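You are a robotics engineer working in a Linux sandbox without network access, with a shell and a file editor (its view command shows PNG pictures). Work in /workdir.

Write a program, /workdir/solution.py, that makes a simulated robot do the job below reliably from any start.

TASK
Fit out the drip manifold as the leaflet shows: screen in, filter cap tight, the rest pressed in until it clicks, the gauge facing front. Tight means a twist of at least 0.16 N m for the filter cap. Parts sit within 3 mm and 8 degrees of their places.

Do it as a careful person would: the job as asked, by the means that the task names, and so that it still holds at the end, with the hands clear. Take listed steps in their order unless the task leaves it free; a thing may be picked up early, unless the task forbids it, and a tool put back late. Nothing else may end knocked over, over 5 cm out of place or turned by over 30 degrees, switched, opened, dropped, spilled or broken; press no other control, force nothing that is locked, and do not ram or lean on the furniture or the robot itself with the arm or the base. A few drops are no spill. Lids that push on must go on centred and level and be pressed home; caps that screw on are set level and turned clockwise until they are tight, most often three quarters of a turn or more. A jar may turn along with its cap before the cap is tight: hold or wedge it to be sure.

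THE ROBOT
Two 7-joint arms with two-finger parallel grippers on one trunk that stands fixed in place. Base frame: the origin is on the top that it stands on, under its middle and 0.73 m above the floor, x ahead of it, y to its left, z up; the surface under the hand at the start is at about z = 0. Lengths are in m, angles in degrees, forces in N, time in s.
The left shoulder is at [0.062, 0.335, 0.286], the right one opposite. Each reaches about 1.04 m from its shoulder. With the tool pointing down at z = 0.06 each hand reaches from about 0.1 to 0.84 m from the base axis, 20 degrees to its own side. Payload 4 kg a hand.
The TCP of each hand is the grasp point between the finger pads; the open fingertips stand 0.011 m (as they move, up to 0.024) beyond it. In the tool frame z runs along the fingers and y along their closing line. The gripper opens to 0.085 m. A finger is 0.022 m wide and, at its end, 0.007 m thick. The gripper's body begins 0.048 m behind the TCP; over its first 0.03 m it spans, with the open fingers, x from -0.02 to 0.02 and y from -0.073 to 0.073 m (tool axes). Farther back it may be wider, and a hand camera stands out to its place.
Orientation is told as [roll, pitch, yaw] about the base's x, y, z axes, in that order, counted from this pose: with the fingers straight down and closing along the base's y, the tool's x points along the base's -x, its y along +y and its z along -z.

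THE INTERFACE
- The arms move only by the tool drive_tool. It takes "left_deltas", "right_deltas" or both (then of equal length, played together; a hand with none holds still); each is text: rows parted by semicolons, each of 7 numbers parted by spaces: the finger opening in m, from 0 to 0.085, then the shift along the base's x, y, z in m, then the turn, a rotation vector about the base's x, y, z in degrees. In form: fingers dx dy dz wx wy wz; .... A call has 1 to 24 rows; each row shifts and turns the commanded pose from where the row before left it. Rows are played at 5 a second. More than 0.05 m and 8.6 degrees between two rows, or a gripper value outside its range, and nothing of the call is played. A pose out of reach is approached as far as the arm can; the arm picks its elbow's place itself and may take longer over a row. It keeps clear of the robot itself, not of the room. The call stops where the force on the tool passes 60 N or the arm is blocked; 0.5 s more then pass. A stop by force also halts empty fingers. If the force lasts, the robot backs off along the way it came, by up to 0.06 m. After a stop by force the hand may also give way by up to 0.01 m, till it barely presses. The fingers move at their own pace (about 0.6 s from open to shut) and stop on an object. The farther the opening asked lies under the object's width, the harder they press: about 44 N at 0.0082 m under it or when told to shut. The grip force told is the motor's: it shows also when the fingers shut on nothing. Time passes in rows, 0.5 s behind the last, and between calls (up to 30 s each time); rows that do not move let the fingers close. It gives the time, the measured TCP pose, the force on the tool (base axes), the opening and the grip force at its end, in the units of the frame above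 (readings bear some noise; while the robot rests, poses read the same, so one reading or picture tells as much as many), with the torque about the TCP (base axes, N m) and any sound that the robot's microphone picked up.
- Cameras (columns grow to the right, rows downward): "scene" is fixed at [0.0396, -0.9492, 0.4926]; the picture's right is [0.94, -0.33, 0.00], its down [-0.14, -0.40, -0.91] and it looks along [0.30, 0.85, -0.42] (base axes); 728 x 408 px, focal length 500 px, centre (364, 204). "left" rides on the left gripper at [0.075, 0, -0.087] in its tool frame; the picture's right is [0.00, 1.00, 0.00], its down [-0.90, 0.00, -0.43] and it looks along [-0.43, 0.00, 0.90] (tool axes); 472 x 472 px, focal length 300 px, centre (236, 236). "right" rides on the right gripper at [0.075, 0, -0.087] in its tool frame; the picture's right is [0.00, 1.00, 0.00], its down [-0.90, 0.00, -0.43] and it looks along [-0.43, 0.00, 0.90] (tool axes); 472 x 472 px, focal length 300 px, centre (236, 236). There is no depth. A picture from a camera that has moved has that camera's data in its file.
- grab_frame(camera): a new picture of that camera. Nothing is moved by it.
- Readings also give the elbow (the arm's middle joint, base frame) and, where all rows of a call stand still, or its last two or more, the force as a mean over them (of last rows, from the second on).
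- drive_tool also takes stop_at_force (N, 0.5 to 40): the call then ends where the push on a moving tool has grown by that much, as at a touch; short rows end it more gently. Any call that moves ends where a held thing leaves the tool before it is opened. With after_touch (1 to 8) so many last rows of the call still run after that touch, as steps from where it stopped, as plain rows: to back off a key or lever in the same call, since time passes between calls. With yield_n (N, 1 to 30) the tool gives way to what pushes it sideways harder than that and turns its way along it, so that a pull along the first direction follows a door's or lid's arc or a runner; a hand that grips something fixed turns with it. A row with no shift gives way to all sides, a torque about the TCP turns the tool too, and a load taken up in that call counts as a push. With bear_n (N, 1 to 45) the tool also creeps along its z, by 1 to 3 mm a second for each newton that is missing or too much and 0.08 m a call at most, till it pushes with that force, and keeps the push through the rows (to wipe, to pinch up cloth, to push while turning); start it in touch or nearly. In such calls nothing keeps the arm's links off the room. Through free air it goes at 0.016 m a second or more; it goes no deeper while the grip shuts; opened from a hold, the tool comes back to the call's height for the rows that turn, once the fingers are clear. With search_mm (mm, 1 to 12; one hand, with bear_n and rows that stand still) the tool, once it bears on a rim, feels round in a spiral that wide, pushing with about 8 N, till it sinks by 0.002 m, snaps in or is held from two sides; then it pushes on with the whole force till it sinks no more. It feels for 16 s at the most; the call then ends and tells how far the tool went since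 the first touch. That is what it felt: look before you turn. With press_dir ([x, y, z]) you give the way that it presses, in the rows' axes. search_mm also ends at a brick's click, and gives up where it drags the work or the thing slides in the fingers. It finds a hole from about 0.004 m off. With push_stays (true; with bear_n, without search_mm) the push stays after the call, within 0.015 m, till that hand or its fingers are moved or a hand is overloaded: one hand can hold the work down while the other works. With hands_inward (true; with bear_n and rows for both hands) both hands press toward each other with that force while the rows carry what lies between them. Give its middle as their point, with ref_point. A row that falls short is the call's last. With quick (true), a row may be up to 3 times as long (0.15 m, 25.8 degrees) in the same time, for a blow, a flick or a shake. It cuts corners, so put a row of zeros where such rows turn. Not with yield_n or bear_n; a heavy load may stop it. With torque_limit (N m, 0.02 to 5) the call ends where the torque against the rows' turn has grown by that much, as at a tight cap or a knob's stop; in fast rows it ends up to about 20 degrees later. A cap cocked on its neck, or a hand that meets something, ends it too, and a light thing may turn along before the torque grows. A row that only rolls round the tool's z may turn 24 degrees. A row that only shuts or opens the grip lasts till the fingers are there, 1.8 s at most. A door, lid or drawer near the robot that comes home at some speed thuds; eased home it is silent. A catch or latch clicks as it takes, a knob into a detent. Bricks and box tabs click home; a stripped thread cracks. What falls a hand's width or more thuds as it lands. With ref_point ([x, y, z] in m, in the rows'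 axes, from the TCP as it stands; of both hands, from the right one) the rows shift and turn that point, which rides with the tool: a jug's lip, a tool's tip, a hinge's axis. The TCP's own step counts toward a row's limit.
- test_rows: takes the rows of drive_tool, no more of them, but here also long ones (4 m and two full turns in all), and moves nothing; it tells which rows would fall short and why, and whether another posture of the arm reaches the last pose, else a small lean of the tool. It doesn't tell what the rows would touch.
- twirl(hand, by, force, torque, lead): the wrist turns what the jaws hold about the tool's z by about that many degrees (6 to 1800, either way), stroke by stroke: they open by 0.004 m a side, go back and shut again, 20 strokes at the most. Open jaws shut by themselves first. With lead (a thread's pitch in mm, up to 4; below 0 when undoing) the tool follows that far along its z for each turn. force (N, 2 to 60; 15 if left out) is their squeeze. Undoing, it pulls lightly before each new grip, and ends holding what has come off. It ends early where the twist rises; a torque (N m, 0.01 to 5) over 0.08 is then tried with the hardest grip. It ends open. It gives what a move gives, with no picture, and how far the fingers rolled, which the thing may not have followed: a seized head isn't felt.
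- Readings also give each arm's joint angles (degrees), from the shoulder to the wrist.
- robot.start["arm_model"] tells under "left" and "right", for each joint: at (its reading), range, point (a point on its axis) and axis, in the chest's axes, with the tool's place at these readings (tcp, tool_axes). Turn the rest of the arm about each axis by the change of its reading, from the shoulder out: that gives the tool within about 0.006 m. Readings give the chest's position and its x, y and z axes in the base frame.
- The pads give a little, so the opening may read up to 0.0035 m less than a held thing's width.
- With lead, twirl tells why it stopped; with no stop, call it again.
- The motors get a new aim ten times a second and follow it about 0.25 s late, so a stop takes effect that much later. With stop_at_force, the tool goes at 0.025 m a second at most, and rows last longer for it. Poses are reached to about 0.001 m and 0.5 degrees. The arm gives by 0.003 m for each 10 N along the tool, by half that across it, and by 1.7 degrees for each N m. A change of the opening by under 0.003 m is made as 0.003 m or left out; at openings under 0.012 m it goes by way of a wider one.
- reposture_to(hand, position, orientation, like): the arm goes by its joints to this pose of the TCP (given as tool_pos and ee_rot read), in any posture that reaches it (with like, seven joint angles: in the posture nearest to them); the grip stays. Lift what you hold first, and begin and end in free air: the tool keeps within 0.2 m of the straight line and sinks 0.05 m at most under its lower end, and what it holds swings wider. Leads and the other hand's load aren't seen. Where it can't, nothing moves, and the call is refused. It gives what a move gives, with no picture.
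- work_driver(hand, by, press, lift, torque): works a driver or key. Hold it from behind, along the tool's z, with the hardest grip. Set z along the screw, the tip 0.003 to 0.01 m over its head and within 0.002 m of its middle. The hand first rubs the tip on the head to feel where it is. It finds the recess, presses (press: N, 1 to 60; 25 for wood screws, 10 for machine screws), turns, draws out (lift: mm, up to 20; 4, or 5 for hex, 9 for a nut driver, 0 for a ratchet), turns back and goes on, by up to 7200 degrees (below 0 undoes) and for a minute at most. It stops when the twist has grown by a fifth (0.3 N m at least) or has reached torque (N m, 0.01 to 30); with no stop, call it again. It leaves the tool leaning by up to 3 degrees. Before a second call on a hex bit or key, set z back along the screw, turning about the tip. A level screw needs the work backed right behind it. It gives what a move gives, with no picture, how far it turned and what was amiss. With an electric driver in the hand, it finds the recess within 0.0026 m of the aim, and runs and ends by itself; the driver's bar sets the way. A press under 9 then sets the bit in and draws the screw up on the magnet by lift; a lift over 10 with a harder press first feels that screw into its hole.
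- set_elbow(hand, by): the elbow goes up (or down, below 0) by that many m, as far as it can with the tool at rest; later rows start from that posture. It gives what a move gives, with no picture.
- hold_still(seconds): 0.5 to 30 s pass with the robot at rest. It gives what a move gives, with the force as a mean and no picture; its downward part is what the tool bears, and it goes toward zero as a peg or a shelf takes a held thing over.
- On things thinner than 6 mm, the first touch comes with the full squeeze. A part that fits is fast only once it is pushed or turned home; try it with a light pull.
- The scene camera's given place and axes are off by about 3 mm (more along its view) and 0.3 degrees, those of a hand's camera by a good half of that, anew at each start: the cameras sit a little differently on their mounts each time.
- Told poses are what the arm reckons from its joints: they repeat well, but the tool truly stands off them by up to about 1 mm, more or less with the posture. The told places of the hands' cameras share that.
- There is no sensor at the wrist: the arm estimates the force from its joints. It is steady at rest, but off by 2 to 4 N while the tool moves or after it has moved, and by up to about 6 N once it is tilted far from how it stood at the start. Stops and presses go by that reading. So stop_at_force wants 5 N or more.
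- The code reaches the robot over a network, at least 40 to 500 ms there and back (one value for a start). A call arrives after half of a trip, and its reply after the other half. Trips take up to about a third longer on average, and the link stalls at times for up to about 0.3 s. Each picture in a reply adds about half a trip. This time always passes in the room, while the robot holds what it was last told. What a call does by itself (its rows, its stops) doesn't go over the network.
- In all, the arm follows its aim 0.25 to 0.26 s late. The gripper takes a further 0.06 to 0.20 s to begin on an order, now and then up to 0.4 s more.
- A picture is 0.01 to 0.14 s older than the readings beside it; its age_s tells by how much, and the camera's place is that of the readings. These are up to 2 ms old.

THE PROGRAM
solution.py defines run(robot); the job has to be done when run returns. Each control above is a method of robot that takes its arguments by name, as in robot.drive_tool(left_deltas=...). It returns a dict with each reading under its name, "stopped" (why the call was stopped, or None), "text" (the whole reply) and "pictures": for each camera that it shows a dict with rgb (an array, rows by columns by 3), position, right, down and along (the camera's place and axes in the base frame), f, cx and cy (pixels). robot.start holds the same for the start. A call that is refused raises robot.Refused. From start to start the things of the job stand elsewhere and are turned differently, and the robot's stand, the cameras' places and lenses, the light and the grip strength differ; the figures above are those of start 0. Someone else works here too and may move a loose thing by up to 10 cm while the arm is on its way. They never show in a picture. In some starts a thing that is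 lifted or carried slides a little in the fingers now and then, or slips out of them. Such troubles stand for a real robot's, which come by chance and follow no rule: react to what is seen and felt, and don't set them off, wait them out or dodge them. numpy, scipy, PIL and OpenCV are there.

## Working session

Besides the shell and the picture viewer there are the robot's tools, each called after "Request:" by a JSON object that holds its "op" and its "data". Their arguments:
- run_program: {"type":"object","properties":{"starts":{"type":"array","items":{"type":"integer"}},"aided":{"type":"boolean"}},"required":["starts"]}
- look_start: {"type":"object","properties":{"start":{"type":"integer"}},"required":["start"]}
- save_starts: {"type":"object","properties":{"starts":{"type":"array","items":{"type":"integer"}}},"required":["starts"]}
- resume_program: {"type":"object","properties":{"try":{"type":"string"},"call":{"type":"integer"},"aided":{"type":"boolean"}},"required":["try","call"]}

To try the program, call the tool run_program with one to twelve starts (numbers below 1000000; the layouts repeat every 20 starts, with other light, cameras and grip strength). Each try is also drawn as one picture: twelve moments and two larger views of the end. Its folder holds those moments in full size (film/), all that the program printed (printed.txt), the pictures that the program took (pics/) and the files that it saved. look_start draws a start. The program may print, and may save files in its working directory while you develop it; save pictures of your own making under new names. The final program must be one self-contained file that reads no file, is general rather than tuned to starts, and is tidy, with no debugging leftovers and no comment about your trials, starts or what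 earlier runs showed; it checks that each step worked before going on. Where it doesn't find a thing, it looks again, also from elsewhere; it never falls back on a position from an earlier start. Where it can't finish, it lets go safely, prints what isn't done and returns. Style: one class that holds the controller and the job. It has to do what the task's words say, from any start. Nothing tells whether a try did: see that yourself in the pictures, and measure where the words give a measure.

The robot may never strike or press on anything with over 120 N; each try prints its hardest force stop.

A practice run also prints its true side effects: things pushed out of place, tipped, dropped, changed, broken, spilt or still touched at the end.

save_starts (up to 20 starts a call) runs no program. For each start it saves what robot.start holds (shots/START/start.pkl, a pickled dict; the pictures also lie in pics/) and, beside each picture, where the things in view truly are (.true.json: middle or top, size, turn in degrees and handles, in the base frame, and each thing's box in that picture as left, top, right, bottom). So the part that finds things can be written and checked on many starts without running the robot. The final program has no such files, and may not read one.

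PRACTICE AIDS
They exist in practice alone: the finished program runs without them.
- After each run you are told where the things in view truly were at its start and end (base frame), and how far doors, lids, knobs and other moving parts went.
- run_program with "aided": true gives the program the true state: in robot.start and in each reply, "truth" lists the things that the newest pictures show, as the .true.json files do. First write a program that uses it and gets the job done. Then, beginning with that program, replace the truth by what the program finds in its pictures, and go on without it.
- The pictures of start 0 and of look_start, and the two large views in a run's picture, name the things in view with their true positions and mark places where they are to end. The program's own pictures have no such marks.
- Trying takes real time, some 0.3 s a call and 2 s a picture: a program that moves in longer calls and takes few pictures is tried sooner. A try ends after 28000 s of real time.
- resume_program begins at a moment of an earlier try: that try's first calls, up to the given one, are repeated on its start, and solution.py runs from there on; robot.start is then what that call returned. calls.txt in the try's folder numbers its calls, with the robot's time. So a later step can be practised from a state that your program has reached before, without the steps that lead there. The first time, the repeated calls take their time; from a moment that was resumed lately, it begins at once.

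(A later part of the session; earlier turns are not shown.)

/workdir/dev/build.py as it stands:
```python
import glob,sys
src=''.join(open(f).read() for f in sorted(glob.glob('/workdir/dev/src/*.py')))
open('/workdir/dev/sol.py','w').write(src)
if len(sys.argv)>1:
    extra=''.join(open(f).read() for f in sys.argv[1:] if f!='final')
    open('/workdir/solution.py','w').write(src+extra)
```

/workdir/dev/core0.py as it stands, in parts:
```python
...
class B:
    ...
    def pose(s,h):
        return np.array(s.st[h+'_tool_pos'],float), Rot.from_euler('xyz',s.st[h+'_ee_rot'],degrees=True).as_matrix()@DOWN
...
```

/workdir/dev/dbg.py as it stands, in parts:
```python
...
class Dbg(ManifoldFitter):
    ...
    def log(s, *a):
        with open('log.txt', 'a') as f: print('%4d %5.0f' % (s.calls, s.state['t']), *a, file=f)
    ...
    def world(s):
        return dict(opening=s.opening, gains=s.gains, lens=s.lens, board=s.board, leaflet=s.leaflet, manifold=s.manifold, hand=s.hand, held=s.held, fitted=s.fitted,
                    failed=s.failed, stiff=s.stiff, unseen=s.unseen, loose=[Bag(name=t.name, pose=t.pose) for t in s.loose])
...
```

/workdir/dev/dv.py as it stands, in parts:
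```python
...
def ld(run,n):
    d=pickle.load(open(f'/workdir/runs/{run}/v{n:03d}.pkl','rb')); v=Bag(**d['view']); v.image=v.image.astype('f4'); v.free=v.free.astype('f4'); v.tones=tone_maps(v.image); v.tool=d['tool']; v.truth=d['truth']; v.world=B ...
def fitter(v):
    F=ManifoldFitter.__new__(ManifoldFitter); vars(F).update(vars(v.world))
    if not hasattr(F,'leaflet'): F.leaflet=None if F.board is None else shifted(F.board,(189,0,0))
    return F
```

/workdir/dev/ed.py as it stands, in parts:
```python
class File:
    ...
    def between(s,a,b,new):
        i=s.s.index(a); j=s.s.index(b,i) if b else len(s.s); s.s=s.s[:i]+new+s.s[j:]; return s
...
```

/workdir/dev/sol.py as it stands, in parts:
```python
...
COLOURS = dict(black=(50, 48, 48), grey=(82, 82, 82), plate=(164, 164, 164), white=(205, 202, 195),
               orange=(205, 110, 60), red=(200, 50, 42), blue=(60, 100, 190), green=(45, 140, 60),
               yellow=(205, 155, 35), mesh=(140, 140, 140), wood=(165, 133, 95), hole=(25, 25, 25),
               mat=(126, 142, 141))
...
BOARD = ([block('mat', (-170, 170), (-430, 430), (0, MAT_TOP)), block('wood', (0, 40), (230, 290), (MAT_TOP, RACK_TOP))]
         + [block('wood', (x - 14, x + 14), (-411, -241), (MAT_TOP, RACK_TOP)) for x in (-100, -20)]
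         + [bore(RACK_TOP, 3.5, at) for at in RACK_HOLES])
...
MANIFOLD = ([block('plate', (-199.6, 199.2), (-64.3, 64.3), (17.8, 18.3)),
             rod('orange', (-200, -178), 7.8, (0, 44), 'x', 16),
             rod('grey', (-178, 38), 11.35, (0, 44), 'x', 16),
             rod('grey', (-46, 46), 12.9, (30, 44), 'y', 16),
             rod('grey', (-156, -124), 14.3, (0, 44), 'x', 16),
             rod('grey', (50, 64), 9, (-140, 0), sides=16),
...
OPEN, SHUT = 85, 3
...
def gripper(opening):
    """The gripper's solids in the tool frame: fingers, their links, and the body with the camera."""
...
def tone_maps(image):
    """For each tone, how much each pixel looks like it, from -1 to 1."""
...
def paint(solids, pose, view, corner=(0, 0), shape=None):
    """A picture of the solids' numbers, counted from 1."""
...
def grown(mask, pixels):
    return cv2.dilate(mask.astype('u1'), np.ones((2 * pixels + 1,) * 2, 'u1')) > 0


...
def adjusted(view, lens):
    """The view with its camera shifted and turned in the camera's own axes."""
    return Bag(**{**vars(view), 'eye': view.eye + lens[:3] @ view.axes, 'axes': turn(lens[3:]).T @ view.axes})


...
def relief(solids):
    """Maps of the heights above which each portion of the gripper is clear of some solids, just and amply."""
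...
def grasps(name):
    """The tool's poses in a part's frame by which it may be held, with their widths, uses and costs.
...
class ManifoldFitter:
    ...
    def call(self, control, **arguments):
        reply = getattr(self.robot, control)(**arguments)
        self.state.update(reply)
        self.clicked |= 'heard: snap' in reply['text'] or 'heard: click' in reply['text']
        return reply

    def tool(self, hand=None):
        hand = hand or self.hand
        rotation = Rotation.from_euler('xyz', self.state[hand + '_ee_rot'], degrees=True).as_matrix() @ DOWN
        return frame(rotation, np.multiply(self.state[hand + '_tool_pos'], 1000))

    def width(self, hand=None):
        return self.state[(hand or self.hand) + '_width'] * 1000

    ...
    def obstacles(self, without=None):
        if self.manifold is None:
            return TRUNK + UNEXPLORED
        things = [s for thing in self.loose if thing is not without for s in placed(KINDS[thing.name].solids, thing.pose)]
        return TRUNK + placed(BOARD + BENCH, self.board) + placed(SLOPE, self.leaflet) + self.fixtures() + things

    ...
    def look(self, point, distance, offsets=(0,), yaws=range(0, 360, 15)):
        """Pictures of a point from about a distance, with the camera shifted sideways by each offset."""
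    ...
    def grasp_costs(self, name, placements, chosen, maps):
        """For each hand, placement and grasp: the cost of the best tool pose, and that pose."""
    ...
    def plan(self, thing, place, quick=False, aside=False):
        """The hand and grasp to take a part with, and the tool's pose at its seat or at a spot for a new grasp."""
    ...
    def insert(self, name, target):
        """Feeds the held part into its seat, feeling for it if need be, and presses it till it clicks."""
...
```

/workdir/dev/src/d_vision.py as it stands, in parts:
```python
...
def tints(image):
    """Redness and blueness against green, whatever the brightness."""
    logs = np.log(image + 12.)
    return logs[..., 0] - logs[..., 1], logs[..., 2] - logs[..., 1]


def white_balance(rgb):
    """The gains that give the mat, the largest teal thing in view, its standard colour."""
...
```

```bash
cd /workdir; cat dev/dv.py dev/sum.sh dev/lg.sh dev/mont.py; cat tmp/v1.py; cat tmp/t32.py; head -40 runs/024_start18/log.txt | cut -c1-220
```

```text
import sys; sys.path.insert(0,'/workdir/dev')
from sol import *
import pickle,glob,time,os
from mont import mont
np.set_printoptions(precision=2,suppress=True,linewidth=200)
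def tool_of(st,h): return frame(Rotation.from_euler('xyz',st[h+'_ee_rot'],degrees=True).as_matrix()@DOWN,np.array(st[h+'_tool_pos'])*1000)
def mkview(f,gain=None,h=None):
    d=pickle.load(open(f,'rb')); p=d['pic']; st=d['st']
    h=h or min(SIDE,key=lambda h:np.linalg.norm(np.array(st[h+'_tool_pos'])-p['position']))
    v=Bag(hand=h,raw=p['rgb'],image=p['rgb'].astype('f4'),eye=np.array(p['position'])*1000,axes=Rotation.from_matrix([p['right'],p['down'],p['along']]).as_matrix(),focal=p['f'],centre=np.array([p['cx'],p['cy']])-.5,st=st,name=os.path.basename(f)[:-4],tool=tool_of(st,h))
    fi,li,bo=gripper(min(85,st[h+'_width']*1000)); v.mask=paint(fi+li+bo[:1],v.tool,v)>0
    free=~grown(v.mask,6); free[:4]=free[-4:]=False; free[:,:4]=free[:,-4:]=False; v.free=free.astype('f4')
    return v
def balance(V):
    for h in SIDE:
        W=[v for v in V if v.hand==h]
        if not W: continue
        g=next(x for x in (white_balance(v.raw) for v in sorted(W,key=lambda v:v.name not in ('s_right1','s_left1'))) if x is not None)
        for v in V:
            if v.hand==h: v.image=(v.raw*g).astype('f4'); v.tones=tone_maps(v.image); v.gain=g
def show(v,items,Z=1.5,crop=None,gamma=1):
    im=cv2.resize((255*(v.image[:,:,::-1].clip(0,255)/255)**gamma).astype('u1'),None,fx=Z,fy=Z,interpolation=cv2.INTER_CUBIC); U=[]
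    for solids,pose in items:
        P=outline(placed(solids,pose),v,1.5)[0]
        if len(P):
            u=(project(v,P)+.5)*Z-.5; U.append(u)
            for x in u: cv2.circle(im,tuple(np.round(x).astype(int)),0,(255,0,255),-1)
    if crop and U:
        c=np.vstack(U); c=(c.min(0)+c.max(0))/2; im=cv2.getRectSubPix(im,(crop,crop),tuple(map(float,c)))
    return im
def truth(V): 
    T={}
    for v in V:
        for t in v.st.get('truth',[]): T[(t['name'],tuple(t['centre']))]=t
    return list(T.values())
def ld(run,n):
    d=pickle.load(open(f'/workdir/runs/{run}/v{n:03d}.pkl','rb')); v=Bag(**d['view']); v.image=v.image.astype('f4'); v.free=v.free.astype('f4'); v.tones=tone_maps(v.image); v.tool=d['tool']; v.truth=d['truth']; v.world=Bag(**d['world']); return v
def fitter(v):
    F=ManifoldFitter.__new__(ManifoldFitter); vars(F).update(vars(v.world))
    if not hasattr(F,'leaflet'): F.leaflet=None if F.board is None else shifted(F.board,(189,0,0))
    return F
#!/bin/bash
# sum.sh RUN.. : setbacks and oddities
for r in "$@"; do echo "== $r: $(tail -1 /workdir/runs/$r/log.txt | cut -c1-12) snaps $(grep -c 'heard: snap' /workdir/runs/$r/log.txt) picks $(grep -c picked /workdir/runs/$r/log.txt)"; grep "SETBACK [^N]\|searched\|shove\|see_home [^s]\|see_home st\|ELBOW\|heard: [^s]\|search_mm\|repos\|blocked" /workdir/runs/$r/log.txt | sed -E 's/ +/ /g; s/RuntimeError: //; s/\{.position.*//' | cut -c1-130 | head -${N:-14}; done
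#!/bin/bash
# lg.sh RUN FROMCALL TOCALL [extra grep -v]
awk -v a=${2:-0} -v b=${3:-99999} '$1>=a && $1<=b' /workdir/runs/$1/log.txt | grep -v "note\|set_e\|stop_at_force': 9.*\[\]$\|stop_at_force': 7.* g \(19\|20\) \[\]$" | grep -v "${4:-ZZZ}" | sed -E "s/\"?'?stopped in row ([0-9]+) \([a-z]* hand\): the force on the tool changed by as much as was asked[^]]*/TOUCH/; s/; the commanded pose[^]]*//; s/stop_at_force/saf/; s/ +/ /g; s/\[ /[/g; s/ q \[.*//; s/'//g; s/drive //" | cut -c1-200
import sys,cv2,numpy as np
def mont(files,out,cols=3,scale=1.0,flip=False,crop=None):
    ims=[]
    for f in files:
        im=cv2.imread(f) if isinstance(f,str) else f
        if crop: im=im[crop[1]:crop[3],crop[0]:crop[2]]
        if flip: im=im[::-1,::-1]
        if scale!=1: im=cv2.resize(im,None,fx=scale,fy=scale,interpolation=cv2.INTER_CUBIC if scale>1 else cv2.INTER_AREA)
        ims.append(np.ascontiguousarray(im))
    H=max(i.shape[0] for i in ims);W=max(i.shape[1] for i in ims)
    ims=[cv2.copyMakeBorder(i,0,H-i.shape[0],0,W-i.shape[1],0) for i in ims]
    while len(ims)%cols: ims.append(np.zeros_like(ims[0]))
    cv2.imwrite(out,np.vstack([np.hstack(ims[i:i+cols]) for i in range(0,len(ims),cols)]))
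if __name__=='__main__':
    import argparse
    a=argparse.ArgumentParser();a.add_argument('files',nargs='+');a.add_argument('-o',default='/workdir/tmp/a.png');a.add_argument('-c',type=int,default=3);a.add_argument('-s',type=float,default=1);a.add_argument('-f',action='store_true');a.add_argument('--crop',type=int,nargs=4)
    a=a.parse_args();mont(a.files,a.o,a.c,a.s,a.f,a.crop)
import sys; sys.path.insert(0,'/workdir/dev')
from dv import *
run=sys.argv[1]; ims=[]
for n in map(int,sys.argv[2:]):
    v=ld(run,n); w=ld(run,n+1).world
    im=show(v,[(KINDS[t.name].solids,t.pose) for t in w.loose],1)
    for s in TRUNK:
        c=s.points
        if ((c-v.eye)@v.axes[2]).max()>10:
            h=cv2.convexHull(project(v,c).clip(-5000,5000).astype('i4')); cv2.polylines(im,[h],True,(0,255,0),1)
    cv2.putText(im,f'{n} {v.hand} eye {v.eye.round()}',(5,15),0,.45,(0,255,255),1); ims.append(im)
mont(ims,'/workdir/tmp/a.png',3)
import sys,pickle,re,numpy as np
run,name,a,b=sys.argv[1],sys.argv[2],int(sys.argv[3]),int(sys.argv[4]); ex=eval(sys.argv[5]) if len(sys.argv)>5 else []
T=[l.split() for l in open(f'/workdir/runs/{run}/calls.txt') if 'grab_frame' in l]
last=None
for n in range(a,b+1):
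    try: d=pickle.load(open(f'/workdir/runs/{run}/v{n:03d}.pkl','rb'))
    except: break
    o=[(tuple(int(round(x*1000)) for x in t['centre']),t['yaw'],t['tilt']) for t in d['truth'] if t['name']==name and t['centre'][2]<.06]
    o=[x for x in o if all(np.hypot(x[0][0]-e[0],x[0][1]-e[1])>40 for e in ex)]
    if o!=last: print(n,' '.join(T[n-1][:3])[:24],o,'tool',d['tool'][:3,3].round())
    last=o
   2     6       set_e r {'by': 0.3} p [ 507.2 -437.   303.2] F [1.4, -1.4, 0.8] w 85.1 g 0 ['right hand out of reach, approached as far as the arm can: row 1']
  13    23   v5 note han[189 262   8] sto[ 391 -195   17] blu[ 274 -366   32] sto[ 314 -343   17] yel[ 187 -141   10] gre[ 481 -206   19] gre[ 293 -195   19]
  14    28       set_e r {'by': 0.3} p [322.5 101.1 182.9] F [1.3, 0.4, 2.2] w 85.1 g 0 ['right hand out of reach, approached as far as the arm can: row 1']
  25    50   v9 note han[191 262   8]
  25    50   SEARCH ['screen', 'cap', 'gauge', 'blue', 'yellow'] 671
  27    54   v10 note
  29    60       set_e r {'by': 0.3} p [ 141.2 -720.1  220.5] F [0.6, -2.3, 0.4] w 85.1 g 0 ['right hand out of reach, approached as far as the arm can: row 1']
  31    64   v11 note blu[ 460 -346   19] gre[ 481 -206   18] yel[ 428 -276   18] blu[ 275 -366   32] sto[ 314 -344   17] sto[ 391 -195   17] gre[ 292 -194   19]
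  34    73   v12 note
  37    79       set_e r {'by': 0.3} p [ 139.7 -719.6  220.5] F [0.8, -1.2, 2.0] w 85.1 g 0 ['right hand out of reach, approached as far as the arm can: row 1']
  40    85   v13 note yel[ 427 -276   19] gre[ 480 -206   18]
  43    90   v14 note gre[ 294 -195   18] blu[ 276 -367   32] yel[ 187 -140   10] sto[ 315 -344   17]
  44    92       set_e r {'by': 0.3} p [ 274.1 -268.   140. ] F [0.8, -1.4, -0.2] w 85.1 g 0 ['right hand out of reach, approached as far as the arm can: row 1']
  46    94   v15 note yel[ 188 -140   10] blu[ 276 -367   32]
  50   102   v16 note scr[406 395  40]
  52   105       set_e r {'by': 0.3} p [ 139.9 -720.3  219.5] F [0.3, -1.7, -0.5] w 85.1 g 0 ['right hand out of reach, approached as far as the arm can: row 1']
  54   110   v17 note blu[ 458 -346   19] gre[ 480 -205   18] yel[ 427 -276   18] sto[ 389 -194   17]
  58   120   v18 note han[190 260   8]
  59   122       set_e l {'by': 0.3} p [257.  502.6 168.4] F [-0.3, -0.6, -2.2] w 85.1 g 0 ['left hand out of reach, approached as far as the arm can: row 1']
  61   126       set_e r {'by': 0.3} p [ 140.3 -720.6  220.4] F [1.5, -0.8, 1.8] w 85.1 g 0 ['right hand out of reach, approached as far as the arm can: row 1']
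  63   129   v19 note
  67   136   v20 note
  70   144   v21 note yel[ 188 -141   10]
  71   147       set_e r {'by': 0.3} p [ 158.1 -151.4  140.5] F [0.3, -1.5, 0.5] w 85.1 g 0 ['right hand out of reach, approached as far as the arm can: row 1']
  74   156   v22 note han[191 263   8]
  77   165       set_e r {'by': 0.3} p [ 141.  -719.6  220.2] F [1.3, -2.9, -0.4] w 85.1 g 0 ['right hand out of reach, approached as far as the arm can: row 1']
  77   165   travel failed the right hand did not arrive: there is no clear way to [ 119.6 -109.7  140.5] gap [615.5 165.6] q [-72.  17.   9. 103.  -3.  60. -98.] want [[-51.0, 23.0, 124.0, 20.0, 59.0, 22.0], [-51.0, 23.
  81   171   v23 note han[190 264   8]
  85   182   v24 note
  86   184       set_e r {'by': 0.3} p [ 118.1 -148.5  140.1] F [0.4, -1.0, 1.2] w 85.1 g 0 ['right hand out of reach, approached as far as the arm can: row 1']
  92   197   v25 note han[191 264   8]
  94   203       set_e r {'by': 0.3} p [ 140.5 -719.3  220.6] F [-1.6, -0.7, 0.5] w 85.1 g 0 ['right hand out of reach, approached as far as the arm can: row 1']
  96   208   v26 note
  97   210       set_e r {'by': 0.3} p [ 132.4 -152.6  162.9] F [2.6, -1.2, 0.2] w 85.1 g 0 ['right hand out of reach, approached as far as the arm can: row 1']
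  99   212   v27 note
 100   214       set_e r {'by': 0.3} p [ 103.5 -201.   140.9] F [0.4, -2.8, 1.1] w 85.1 g 0 ['right hand out of reach, approached as far as the arm can: row 1']
 105   226   v28 note
 107   232       set_e r {'by': 0.3} p [ 139.5 -720.3  220.1] F [0.5, -1.2, 0.3] w 85.1 g 0 ['right hand out of reach, approached as far as the arm can: row 1']
 110   238   v29 note
 111   240       set_e r {'by': 0.3} p [ 117.5 -157.5  163.4] F [2.2, -1.1, 0.5] w 85.1 g 0 ['right hand out of reach, approached as far as the arm can: row 1']
```

```bash
cd /workdir; python3 tmp/v1.py 024_start18 3 6 7 8 16 52; python3 - <<'E'
import sys; sys.path.insert(0,'/workdir/dev')
from dv import *
v=ld('024_start18',16); print(v.world.gains)
E
```

```text
{'right': array([0.96, 0.9 , 0.83], dtype=float32), 'left': array([1.07, 1.15, 1.16], dtype=float32)}
```

View /workdir/tmp/a.png

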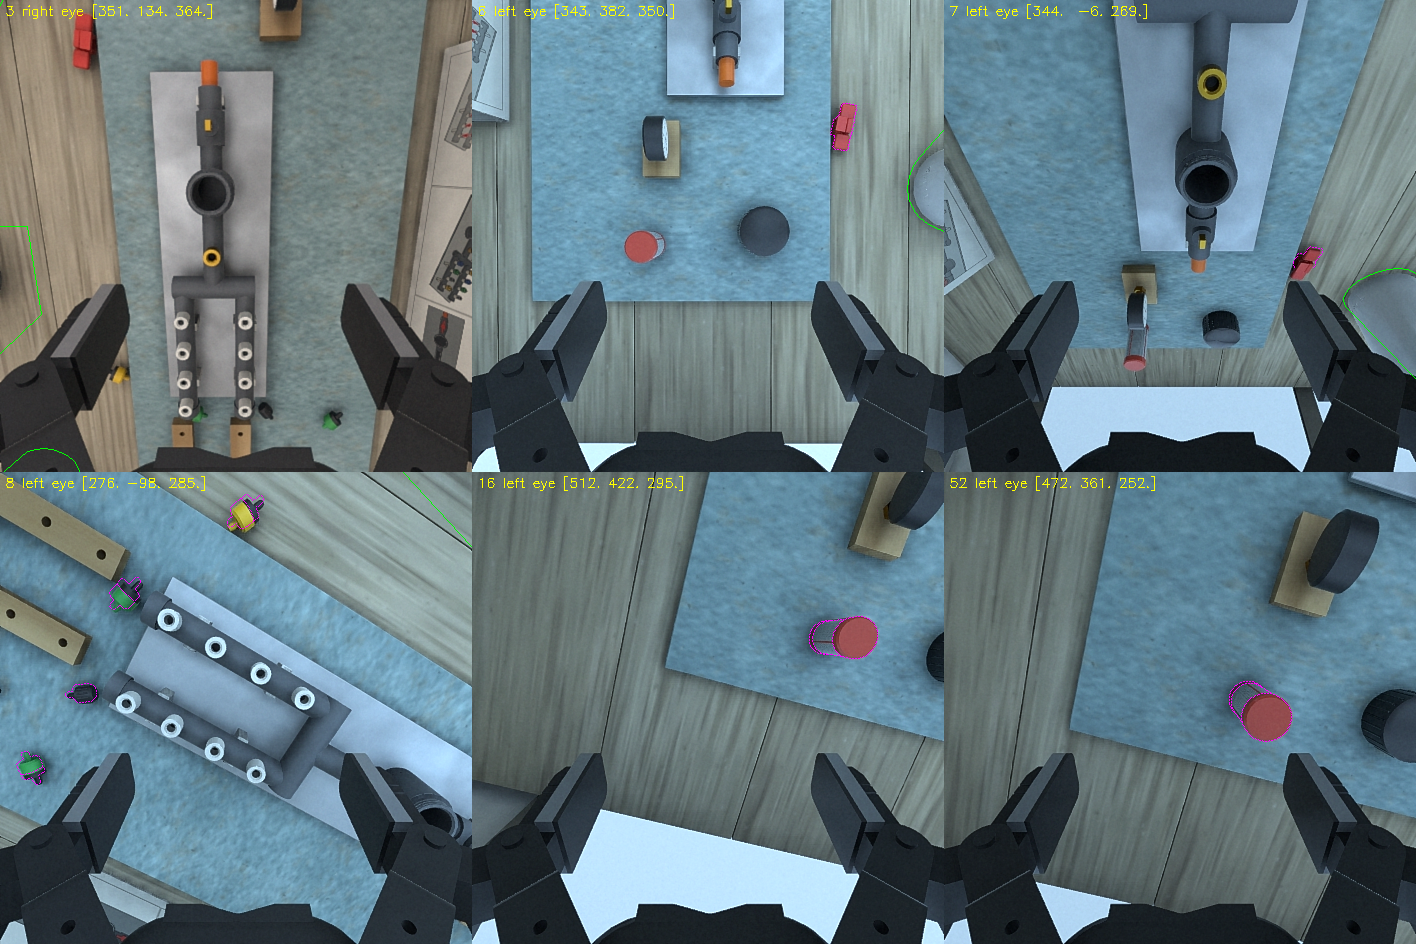

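```bash
cd /workdir; cat > tmp/t40.py <<'E'
import sys; sys.path.insert(0,'/workdir/dev')
from dv import *
import re
rows=[]
for run in sorted(os.listdir('runs')):
    if not os.path.exists(f'runs/{run}/v012.pkl') or not os.path.exists(f'runs/{run}/v001.pkl'): continue
    try:
        W=ld(run,12).world
    except Exception as e: continue
    if W.board is None or W.manifold is None: continue
    done=set()
    for n in range(1,12):
        v=ld(run,n)
        if v.hand in done or v.world.gains.get(v.hand) is None: continue
        done.add(v.hand)
        raw=v.image/v.world.gains[v.hand]
        fi,li,bo=gripper(85); own=paint(fi+li+bo[:1],v.tool,v)>0
        own=cv2.erode(own.astype('u1'),np.ones((9,9),'u1'))>0
        mat=(paint(BOARD[:1],W.board,v)>0)&~grown(paint(MANIFOLD,W.manifold,v),5)&(v.free>0)
        g=np.median(raw[own],axis=0); gm=raw[own].mean(0); m=np.median(raw[mat],axis=0)
        t=lambda c:np.log(c[[0,2]]/c[1])
        rows.append((run,v.hand,*t(gm),*t(m),gm[1],m[1],mat.mean()))
        print('%-14s %-5s grip %5.2f %5.2f  mat %5.2f %5.2f  diff %5.2f %5.2f  g %3.0f m %3.0f share %.2f'%(run,v.hand,*t(gm),*t(m),*(t(m)-t(gm)),gm[1],m[1],mat.mean()), 'gain err', (COLOURS['mat']/m/v.world.gains[v.hand]).round(2))
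E
python3 tmp/t40.py | awk '{k=substr($1,5) $2; if(!(k in s)){s[k]=1; print}}'
```

```text
014_start16    right grip  0.05 -0.04  mat -0.10 -0.01  diff -0.15  0.04  g  72 m 142 share 0.24 gain err [0.99 1.03 1.04]
014_start16    left  grip  0.02 -0.01  mat -0.11 -0.01  diff -0.13 -0.01  g  91 m 143 share 0.29 gain err [1.01 1.01 1.01]
014_start8     right grip  0.09 -0.09  mat -0.10 -0.02  diff -0.18  0.07  g  69 m 129 share 0.30 gain err [1.   1.02 1.02]
014_start8     left  grip  0.01  0.00  mat -0.12 -0.00  diff -0.13 -0.00  g  91 m 141 share 0.34 gain err [1.01 1.01 1.01]
017_start12    right grip  0.10 -0.08  mat -0.07 -0.03  diff -0.17  0.05  g  69 m 138 share 0.24 gain err [1.   1.02 1.04]
017_start12    left  grip  0.01 -0.02  mat -0.12 -0.01  diff -0.13  0.00  g 104 m 138 share 0.42 gain err [1.   1.01 1.01]
017_start2     right grip  0.04 -0.06  mat -0.12  0.00  diff -0.16  0.06  g  56 m 150 share 0.13 gain err [1.   1.01 1.03]
017_start2     left  grip -0.03  0.03  mat -0.18  0.05  diff -0.15  0.02  g  59 m 128 share 0.29 gain err [1.01 1.02 1.02]
017_start3     right grip -0.04  0.03  mat -0.19  0.09  diff -0.15  0.05  g  68 m 145 share 0.24 gain err [0.99 1.01 1.02]
017_start3     left  grip  0.03  0.02  mat -0.13  0.05  diff -0.16  0.04  g  76 m 133 share 0.33 gain err [1.   1.02 1.01]
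017_start5     right grip -0.01  0.03  mat -0.17  0.08  diff -0.16  0.05  g  56 m 146 share 0.23 gain err [0.99 1.01 1.02]
017_start5     left  grip  0.03  0.01  mat -0.16  0.07  diff -0.20  0.06  g  88 m 121 share 0.34 gain err [1.01 1.02 1.02]
019_start0     right grip -0.00 -0.02  mat -0.16  0.04  diff -0.16  0.06  g  73 m 149 share 0.23 gain err [0.99 1.01 1.03]
019_start0     left  grip  0.00 -0.03  mat -0.16 -0.01  diff -0.16  0.02  g  59 m 131 share 0.34 gain err [1.   1.01 1.02]
020_start1     right grip -0.03 -0.01  mat -0.17  0.04  diff -0.14  0.05  g  74 m 157 share 0.23 gain err [0.99 1.01 1.02]
020_start1     left  grip -0.04  0.03  mat -0.19  0.05  diff -0.15  0.02  g  95 m 147 share 0.34 gain err [1.   1.01 1.01]
020_start20    right grip -0.01  0.00  mat -0.17  0.06  diff -0.15  0.06  g  66 m 131 share 0.23 gain err [1.   1.02 1.02]
020_start20    left  grip -0.00  0.01  mat -0.16  0.04  diff -0.16  0.04  g 116 m 164 share 0.34 gain err [1.   1.01 1.01]
020_start4     right grip  0.01 -0.00  mat -0.14  0.02  diff -0.15  0.03  g  82 m 160 share 0.27 gain err [0.99 1.01 1.02]
020_start4     left  grip -0.04  0.03  mat -0.21  0.06  diff -0.17  0.03  g 103 m 158 share 0.29 gain err [1.01 1.01 1.02]
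020_start6     right grip  0.02 -0.01  mat -0.14  0.02  diff -0.15  0.03  g  85 m 157 share 0.19 gain err [0.99 1.02 1.04]
020_start6     left  grip -0.00  0.06  mat -0.14  0.07  diff -0.13  0.02  g 109 m 166 share 0.24 gain err [1.01 1.02 1.02]
020_start7     right grip  0.02 -0.08  mat -0.12 -0.02  diff -0.15  0.06  g  71 m 156 share 0.24 gain err [1.   1.01 1.02]
020_start7     left  grip -0.03  0.01  mat -0.16  0.01  diff -0.13 -0.00  g  77 m 142 share 0.29 gain err [1.   1.01 1.02]
020_start9     right grip  0.00 -0.01  mat -0.14  0.04  diff -0.14  0.05  g  67 m 136 share 0.14 gain err [0.99 1.01 1.03]
020_start9     left  grip  0.01 -0.03  mat -0.17  0.05  diff -0.17  0.08  g 102 m 176 share 0.39 gain err [1.   1.01 1.01]
022_start10    right grip  0.01  0.03  mat -0.13  0.06  diff -0.15  0.03  g  70 m 143 share 0.19 gain err [0.99 1.02 1.04]
022_start10    left  grip -0.01  0.01  mat -0.15  0.04  diff -0.14  0.02  g  94 m 167 share 0.29 gain err [1.   1.01 1.01]
022_start11    right grip -0.01  0.02  mat -0.15  0.04  diff -0.15  0.03  g  68 m 133 share 0.24 gain err [0.99 1.03 1.05]
022_start11    left  grip -0.02  0.01  mat -0.19  0.07  diff -0.17  0.06  g  72 m 120 share 0.29 gain err [1.   1.02 1.02]
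022_start13    right grip -0.00  0.00  mat -0.15  0.03  diff -0.15  0.03  g  67 m 143 share 0.24 gain err [1.   1.03 1.04]
022_start13    left  grip -0.03  0.02  mat -0.19  0.06  diff -0.16  0.05  g  57 m 156 share 0.34 gain err [1.   1.01 1.01]
024_start14    right grip  0.01 -0.02  mat -0.16  0.02  diff -0.17  0.03  g  70 m 130 share 0.24 gain err [1.   1.02 1.05]
024_start14    left  grip  0.04 -0.06  mat -0.15  0.02  diff -0.18  0.08  g  68 m 138 share 0.34 gain err [1.   1.01 1.01]
024_start15    right grip  0.07 -0.04  mat -0.08 -0.01  diff -0.14  0.02  g  76 m 152 share 0.24 gain err [0.99 1.03 1.04]
024_start15    left  grip -0.01 -0.01  mat -0.16 -0.01  diff -0.15  0.01  g 103 m 167 share 0.29 gain err [1.01 1.01 1.02]
024_start17    right grip  0.04 -0.04  mat -0.11 -0.01  diff -0.15  0.04  g  66 m 132 share 0.19 gain err [0.99 1.02 1.05]
024_start17    left  grip  0.02 -0.03  mat -0.13  0.01  diff -0.15  0.04  g  90 m 126 share 0.36 gain err [1.01 1.02 1.02]
024_start18    right grip -0.01  0.02  mat -0.17  0.07  diff -0.15  0.05  g  75 m 154 share 0.14 gain err [1.01 1.02 1.03]
024_start18    left  grip -0.11  0.08  mat -0.28  0.14  diff -0.17  0.05  g  63 m 137 share 0.34 gain err [1.13 0.91 0.78]
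024_start19    right grip  0.05 -0.03  mat -0.10  0.03  diff -0.15  0.06  g  61 m 152 share 0.14 gain err [1.01 1.03 1.04]
024_start19    left  grip  0.05 -0.02  mat -0.11  0.04  diff -0.17  0.06  g  69 m 157 share 0.34 gain err [1.   1.01 1.01]
024_start32    right grip  0.03 -0.04  mat -0.12 -0.01  diff -0.16  0.03  g  74 m 157 share 0.24 gain err [1.   1.02 1.04]
024_start32    left  grip -0.01 -0.01  mat -0.16  0.01  diff -0.15  0.03  g  76 m 147 share 0.41 gain err [1.01 1.01 1.02]
024_start36    right grip -0.01 -0.02  mat -0.15  0.01  diff -0.14  0.03  g  74 m 149 share 0.24 gain err [0.99 1.02 1.04]
024_start36    left  grip  0.01 -0.00  mat -0.13 -0.01  diff -0.14 -0.00  g 100 m 130 share 0.29 gain err [1.01 1.02 1.02]
```

```bash
cd /workdir; cat > tmp/e1.py <<'E'
import sys; sys.path.insert(0,'/workdir/dev')
from ed import File
with File('d_vision.py') as f:
    f.between('def white_balance(rgb):','    if mat.mean() < .1:','''def white_balance(rgb, grey):
    """The gains that give the mat, the largest teal thing in view, its standard colour; grey masks something neutral."""
    pixels = rgb.reshape(-1, 3).astype('f4')
    cast = rgb[grey].mean(0)
    r, b = tints(pixels * cast[1] / cast)
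    mat = (abs(r + .145) < .08) & (abs(b - .03) < .09) & (pixels[:, 1] > 70)
''')
E
cat dev/ed.py; grep -v "set_e\|note$" runs/024_start18/log.txt | awk '$1>250' | grep "STEP\|SETBACK\|plan\|searched\|shove\|thud" | cut -c1-190 | head -70
```

```text
class File:
    def __init__(s,n): s.p=n if '/' in n else '/workdir/dev/src/'+n; s.s=open(s.p).read()
    def sub(s,a,b):
        assert s.s.count(a)==1,(s.s.count(a),a); s.s=s.s.replace(a,b); return s
    def between(s,a,b,new):
        i=s.s.index(a); j=s.s.index(b,i) if b else len(s.s); s.s=s.s[:i]+new+s.s[j:]; return s
    def __enter__(s): return s
    def __exit__(s,t,*a):
        if t is None: open(s.p,'w').write(s.s)
 355   728   searched ['cap'] 0
 355   728   SETBACK LookupError: no loose cap is seen
 356   730 STEP handle (-140, 0)
 356   730 STEP gauge (-12, 0)
 356   730 STEP yellow (62, 35)
 366   754   searched [] 1179
 376   783   searched [] 1171
 380   790   plan yellow [ 427.9 -276.7   18.5] axis [  2. -10.   0.] t0.76 e0.95 TRUE-est [ 0.1 -0.3 -0.5] tilt 90 | right cost 2.9 w 19  lean 38 52 seats 0.4s
 395   826 STEP blue (100, 35)
 400   836   plan blue [ 274.8 -366.3   32. ] axis [-0. -0. 10.] t0.78 e0.98 TRUE-est [ 0.2  0.3 -2. ] tilt 0 | right cost 0.4 w 19  lean 15 15 seats 0.3s
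 416   866 STEP green (138, 35)
 420   872   plan green [ 480.3 -206.    18.5] axis [-7. -7.  0.] t0.74 e0.95 TRUE-est [ 0.7 -0.  -0.5] tilt 90 | right cost 3.8 w 19  lean 38 52 seats 0.3s
 435   904 STEP stopper (176, 35)
 439   912   plan stopper [ 390.8 -195.1   17.1] axis [-6.  8.  0.] t0.96 e0.96 TRUE-est [ 1.2  0.1 -0.1] tilt 90 | right cost 3.6 w 16  lean 0 0 [477.7  23.9  34.9] 1.5s
 447   934   SETBACK RuntimeError: the stopper slipped out of the fingers
 452   940   searched [] 1166
 458   951   plan stopper [450.3  73.8  21.5] axis [ -0.  -0. -10.] t0.68 e0.92 TRUE-est [0.7 0.2 0.5] tilt 180 | left cost inf w 16  lean 90 90 seats 1.3s
 458   951   SETBACK LookupError: the stopper cannot be grasped where it is
 459   958 STEP stopper (176, 35)
 463   963   plan stopper [450.1  74.1  21.5] axis [ -0.  -0. -10.] t0.66 e0.93 TRUE-est [ 0.9 -0.1  0.5] tilt 180 | left cost inf w 16  lean 90 90 seats 1.3s
 463   963   SETBACK LookupError: the stopper cannot be grasped where it is
 464   972 STEP blue (62, -35)
 472   991   plan blue [ 459.5 -345.    18.5] axis [-10.   2.  -0.] t0.28 e0.86 TRUE-est [-0.5 -1.  -0.5] tilt 90 | left cost 2.0 w 19  lean 38 52 seats 0.4s
 486  1019 STEP green (100, -35)
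 491  1026   plan green [ 293.4 -193.8   18.5] axis [10. -3. -0.] t0.49 e0.94 TRUE-est [ 0.6 -1.2 -0.5] tilt 90 | left cost 4.9 w 34  lean 0 0 [ 459.9 -211.5   35.2] 1.0s
 506  1053   plan green [ 455.6 -208.8   18.5] axis [ 5.  9. -0.] t0.28 e0.95 TRUE-est [ 0.4 -1.2 -0.5] tilt 90 | left cost 1.5 w 19  lean 52 38 seats 0.3s
 522  1082 STEP stopper (138, -35)
 526  1093   searched [] 1035
 531  1101   plan stopper [450.2  73.8  21.5] axis [  0.  -0. -10.] t0.66 e0.86 TRUE-est [0.8 0.2 0.5] tilt 180 | left cost inf w 16  lean 90 90 seats 1.3s
 531  1101   SETBACK LookupError: the stopper cannot be grasped where it is
 532  1108 STEP yellow (176, -35)
 544  1137   searched [] 1173
 554  1163   searched [] 1175
 564  1190   searched [] 1176
 574  1218   searched [] 1175
 586  1247   searched [] 1174
 593  1263   SETBACK LookupError: no loose yellow is seen
 594  1266 STEP stopper (138, -35)
 620  1316   searched [] 669
 625  1324   plan stopper [ 314.9 -343.5   17.1] axis [-7.  7. -0.] t0.96 e0.77 TRUE-est [ 0.1  0.5 -0.1] tilt 90 | left cost 4.4 w 16  lean 15 15 [ 458.  -244.7   37. ] 1.3s
 645  1372   searched [] 1117
 654  1399   searched [] 1118
 665  1430   searched [] 1119
 676  1460   searched [] 1118
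 686  1488   searched [] 1120
 692  1505   SETBACK LookupError: no loose stopper is seen
 693  1508 STEP yellow (176, -35)
 701  1523   searched [] 1174
 711  1551   searched [] 1174
 720  1576   searched [] 1173
 730  1602   searched [] 1176
 739  1627   searched [] 1177
 745  1642   SETBACK LookupError: no loose yellow is seen
 746  1645 STEP cap (-78, 0)
 881  1885   searched ['cap'] 0
```

```bash
cd /workdir; cat >> tmp/e1.py <<'E'
with File('f_job.py') as f:
    f.between("        shot = self.call('grab_frame'","    def look(self",'''        shot = self.call('grab_frame', camera=hand)['pictures'][hand]
        view = adjusted(Bag(hand=hand, image=shot['rgb'].astype('f4'), eye=np.multiply(shot['position'], 1000),
                            axes=Rotation.from_matrix([shot['right'], shot['down'], shot['along']]).as_matrix(),
                            focal=shot['f'], centre=np.array([shot['cx'], shot['cy']]) - .5), self.lens[hand])
        fingers, links, body = gripper(min(self.width(), OPEN))
        own = paint(fingers + links + body[:1], self.tool(), view) > 0
        if self.gains.get(hand) is None:
            self.gains[hand] = white_balance(view.image, ~grown(~own, 4))
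        view.image *= 1 if self.gains[hand] is None else self.gains[hand]
        view.tones = tone_maps(view.image)
        view.free = np.pad(~grown(own, 4 if self.held else 6)[4:-4, 4:-4], 4).astype('f4')
        return view

''')
E
python3 tmp/e1.py; python3 dev/build.py; cat > tmp/t41.py <<'E'
import sys; sys.path.insert(0,'/workdir/dev')
from dv import *
seen=set(); E=[]
for run in sorted(os.listdir('runs'))[::-1]:
    if not os.path.exists(f'runs/{run}/v012.pkl') or not os.path.exists(f'runs/{run}/v001.pkl') or run[4:] in seen: continue
    W=ld(run,12).world
    if W.board is None or W.manifold is None: continue
    seen.add(run[4:]); done=set()
    for n in range(1,12):
        v=ld(run,n)
        if v.hand in done or v.world.gains.get(v.hand) is None: continue
        done.add(v.hand)
        fi,li,bo=gripper(85); own=paint(fi+li+bo[:1],v.tool,v)>0
        mat=(paint(BOARD[:1],W.board,v)>0)&~grown(paint(MANIFOLD,W.manifold,v),5)&(v.free>0)
        for cast in [(1,1,1),(.85,1,1.15),(1.15,1,.85),(.9,1,.9),(1.1,1,1.1),(.7,.7,.7)]:
            raw=(v.image/v.world.gains[v.hand]*cast).clip(0,255).astype('f4')
            g=white_balance(raw,~grown(~own,4)); m=np.median(raw[mat],axis=0)
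            e=np.full(3,9.) if g is None else COLOURS['mat']/m/g
            E.append(e)
            if abs(e-1).max()>.06: print(run,v.hand,cast,e)
print(len(E),np.min(E,0),np.max(E,0))
E
python3 tmp/t41.py; cat > tmp/t42.py <<'E'
import sys; sys.path.insert(0,'/workdir/dev')
from dv import *
import sol
n=int(sys.argv[1])
v=ld('024_start18',n); F=fitter(v); print([(t.name,t.pose[:3,3].round()) for t in F.loose], F.manifold[:3,3])
th=[t for t in F.loose if t.name=='stopper' and t.pose[1,3]>0][0]
o=grasps('stopper'); maps=relief(F.obstacles(th))
pick,pp=F.grasp_costs('stopper',[th.pose],o.costs<np.inf,maps)
for g in np.flatnonzero(pick.min((0,1))<np.inf): print(g,pick[:,0,g],o.fits[g],o.skew[g],o.poses[g][:3,2],o.poses[g][:3,3])
print(F.plan(th,(176,35)).cost)
E
grep -n "v[0-9]* note.*sto\[45" runs/024_start18/log.txt | head -3
```

```text
024_start14 right (0.7, 0.7, 0.7) [1.01 1.03 1.06]
022_start11 right (0.7, 0.7, 0.7) [1.   1.05 1.06]
017_start12 left (1.15, 1, 0.85) [9. 9. 9.]
276 [0.98 1.01 1.01] [9. 9. 9.]
200: 452   940   v127 note sto[450  74  22]
203: 458   951   v129 note sto[450  74  22]
207: 463   963   v131 note sto[450  74  22]
```

```bash
cd /workdir; sed -i 's/cast = rgb\[grey\].mean(0)/cast = rgb[grey \& (rgb.max(2) < 200)].mean(0)/' dev/src/d_vision.py; python3 dev/build.py; python3 tmp/t41.py; python3 tmp/t42.py 130; python3 tmp/v1.py 024_start18 127 128 129
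```

```text
024_start14 right (0.7, 0.7, 0.7) [1.01 1.03 1.06]
022_start11 right (0.7, 0.7, 0.7) [1.   1.05 1.06]
276 [0.98 1.01 1.01] [1.06 1.05 1.06]
[('handle', array([193., 263.,   9.])), ('yellow', array([ 187., -141.,   10.])), ('blue', array([ 460., -346.,   18.])), ('green', array([ 292., -195.,   18.])), ('stopper', array([ 314., -344.,   17.])), ('stopper', array([450.,  74.,  22.]))] [324.82  30.8   -0.  ]
136 [0. 0.] False False [0. 0. 1.] [  0.     0.   -13.94]
137 [0. 0.] False False [0. 0. 1.] [  0.     0.   -13.94]
138 [0.05 0.05] False False [0.26 0.   0.97] [ -2.5    0.   -15.96]
139 [0.05 0.05] False False [0.26 0.   0.97] [ -2.5    0.   -15.96]
140 [0.14 0.14] False False [0.42 0.   0.91] [ -4.83   0.   -16.32]
141 [0.14 0.14] False False [0.42 0.   0.91] [ -4.83   0.   -16.32]
142 [0.52 0.23] False False [0.53 0.   0.85] [ -6.72   0.   -16.09]
143 [0.23 0.23] False False [0.53 0.   0.85] [ -6.72   0.   -16.09]
144 [0.89 0.41] False False [0.62 0.   0.79] [ -8.52   0.   -15.58]
145 [0.32 0.32] False False [0.62 0.   0.79] [ -8.52   0.   -15.58]
146 [1.19 0.75] False False [0.71 0.   0.71] [-10.84   0.   -14.62]
147 [0.44 0.44] False False [0.71 0.   0.71] [-10.84   0.   -14.62]
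148 [1.47 1.11] False False [0.79 0.   0.62] [-13.47   0.   -13.29]
150 [0. 0.] False False [0. 0. 1.] [  6.     0.   -13.94]
151 [0. 0.] False False [0. 0. 1.] [  6.     0.   -13.94]
152 [0.05 0.05] False False [0.26 0.   0.97] [  1.38   0.   -15.96]
153 [0.05 0.05] False False [0.26 0.   0.97] [  1.38   0.   -15.96]
154 [0.05 0.05] False False [-0.26  0.    0.97] [  2.5    0.   -15.96]
155 [0.05 0.05] False False [-0.26  0.    0.97] [  2.5    0.   -15.96]
156 [0.14 0.14] False False [-0.42  0.    0.91] [  4.83   0.   -16.32]
157 [0.14 0.14] False False [-0.42  0.    0.91] [  4.83   0.   -16.32]
158 [0.23 0.23] False False [-0.53  0.    0.85] [  6.72   0.   -16.09]
159 [0.52 0.23] False False [-0.53  0.    0.85] [  6.72   0.   -16.09]
160 [0.32 0.32] False False [-0.62  0.    0.79] [  8.52   0.   -15.58]
161 [0.89 0.41] False False [-0.62  0.    0.79] [  8.52   0.   -15.58]
162 [0.44 0.44] False False [-0.71  0.    0.71] [ 10.84   0.   -14.62]
163 [1.19 0.75] False False [-0.71  0.    0.71] [ 10.84   0.   -14.62]
165 [1.47 1.11] False False [-0.79  0.    0.62] [ 13.47   0.   -13.29]
166 [0. 0.] False False [0. 0. 1.] [ -6.     0.   -13.94]
167 [0. 0.] False False [0. 0. 1.] [ -6.     0.   -13.94]
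168 [0.05 0.05] False False [-0.26  0.    0.97] [ -1.38   0.   -15.96]
169 [0.05 0.05] False False [-0.26  0.    0.97] [ -1.38   0.   -15.96]
inf
```

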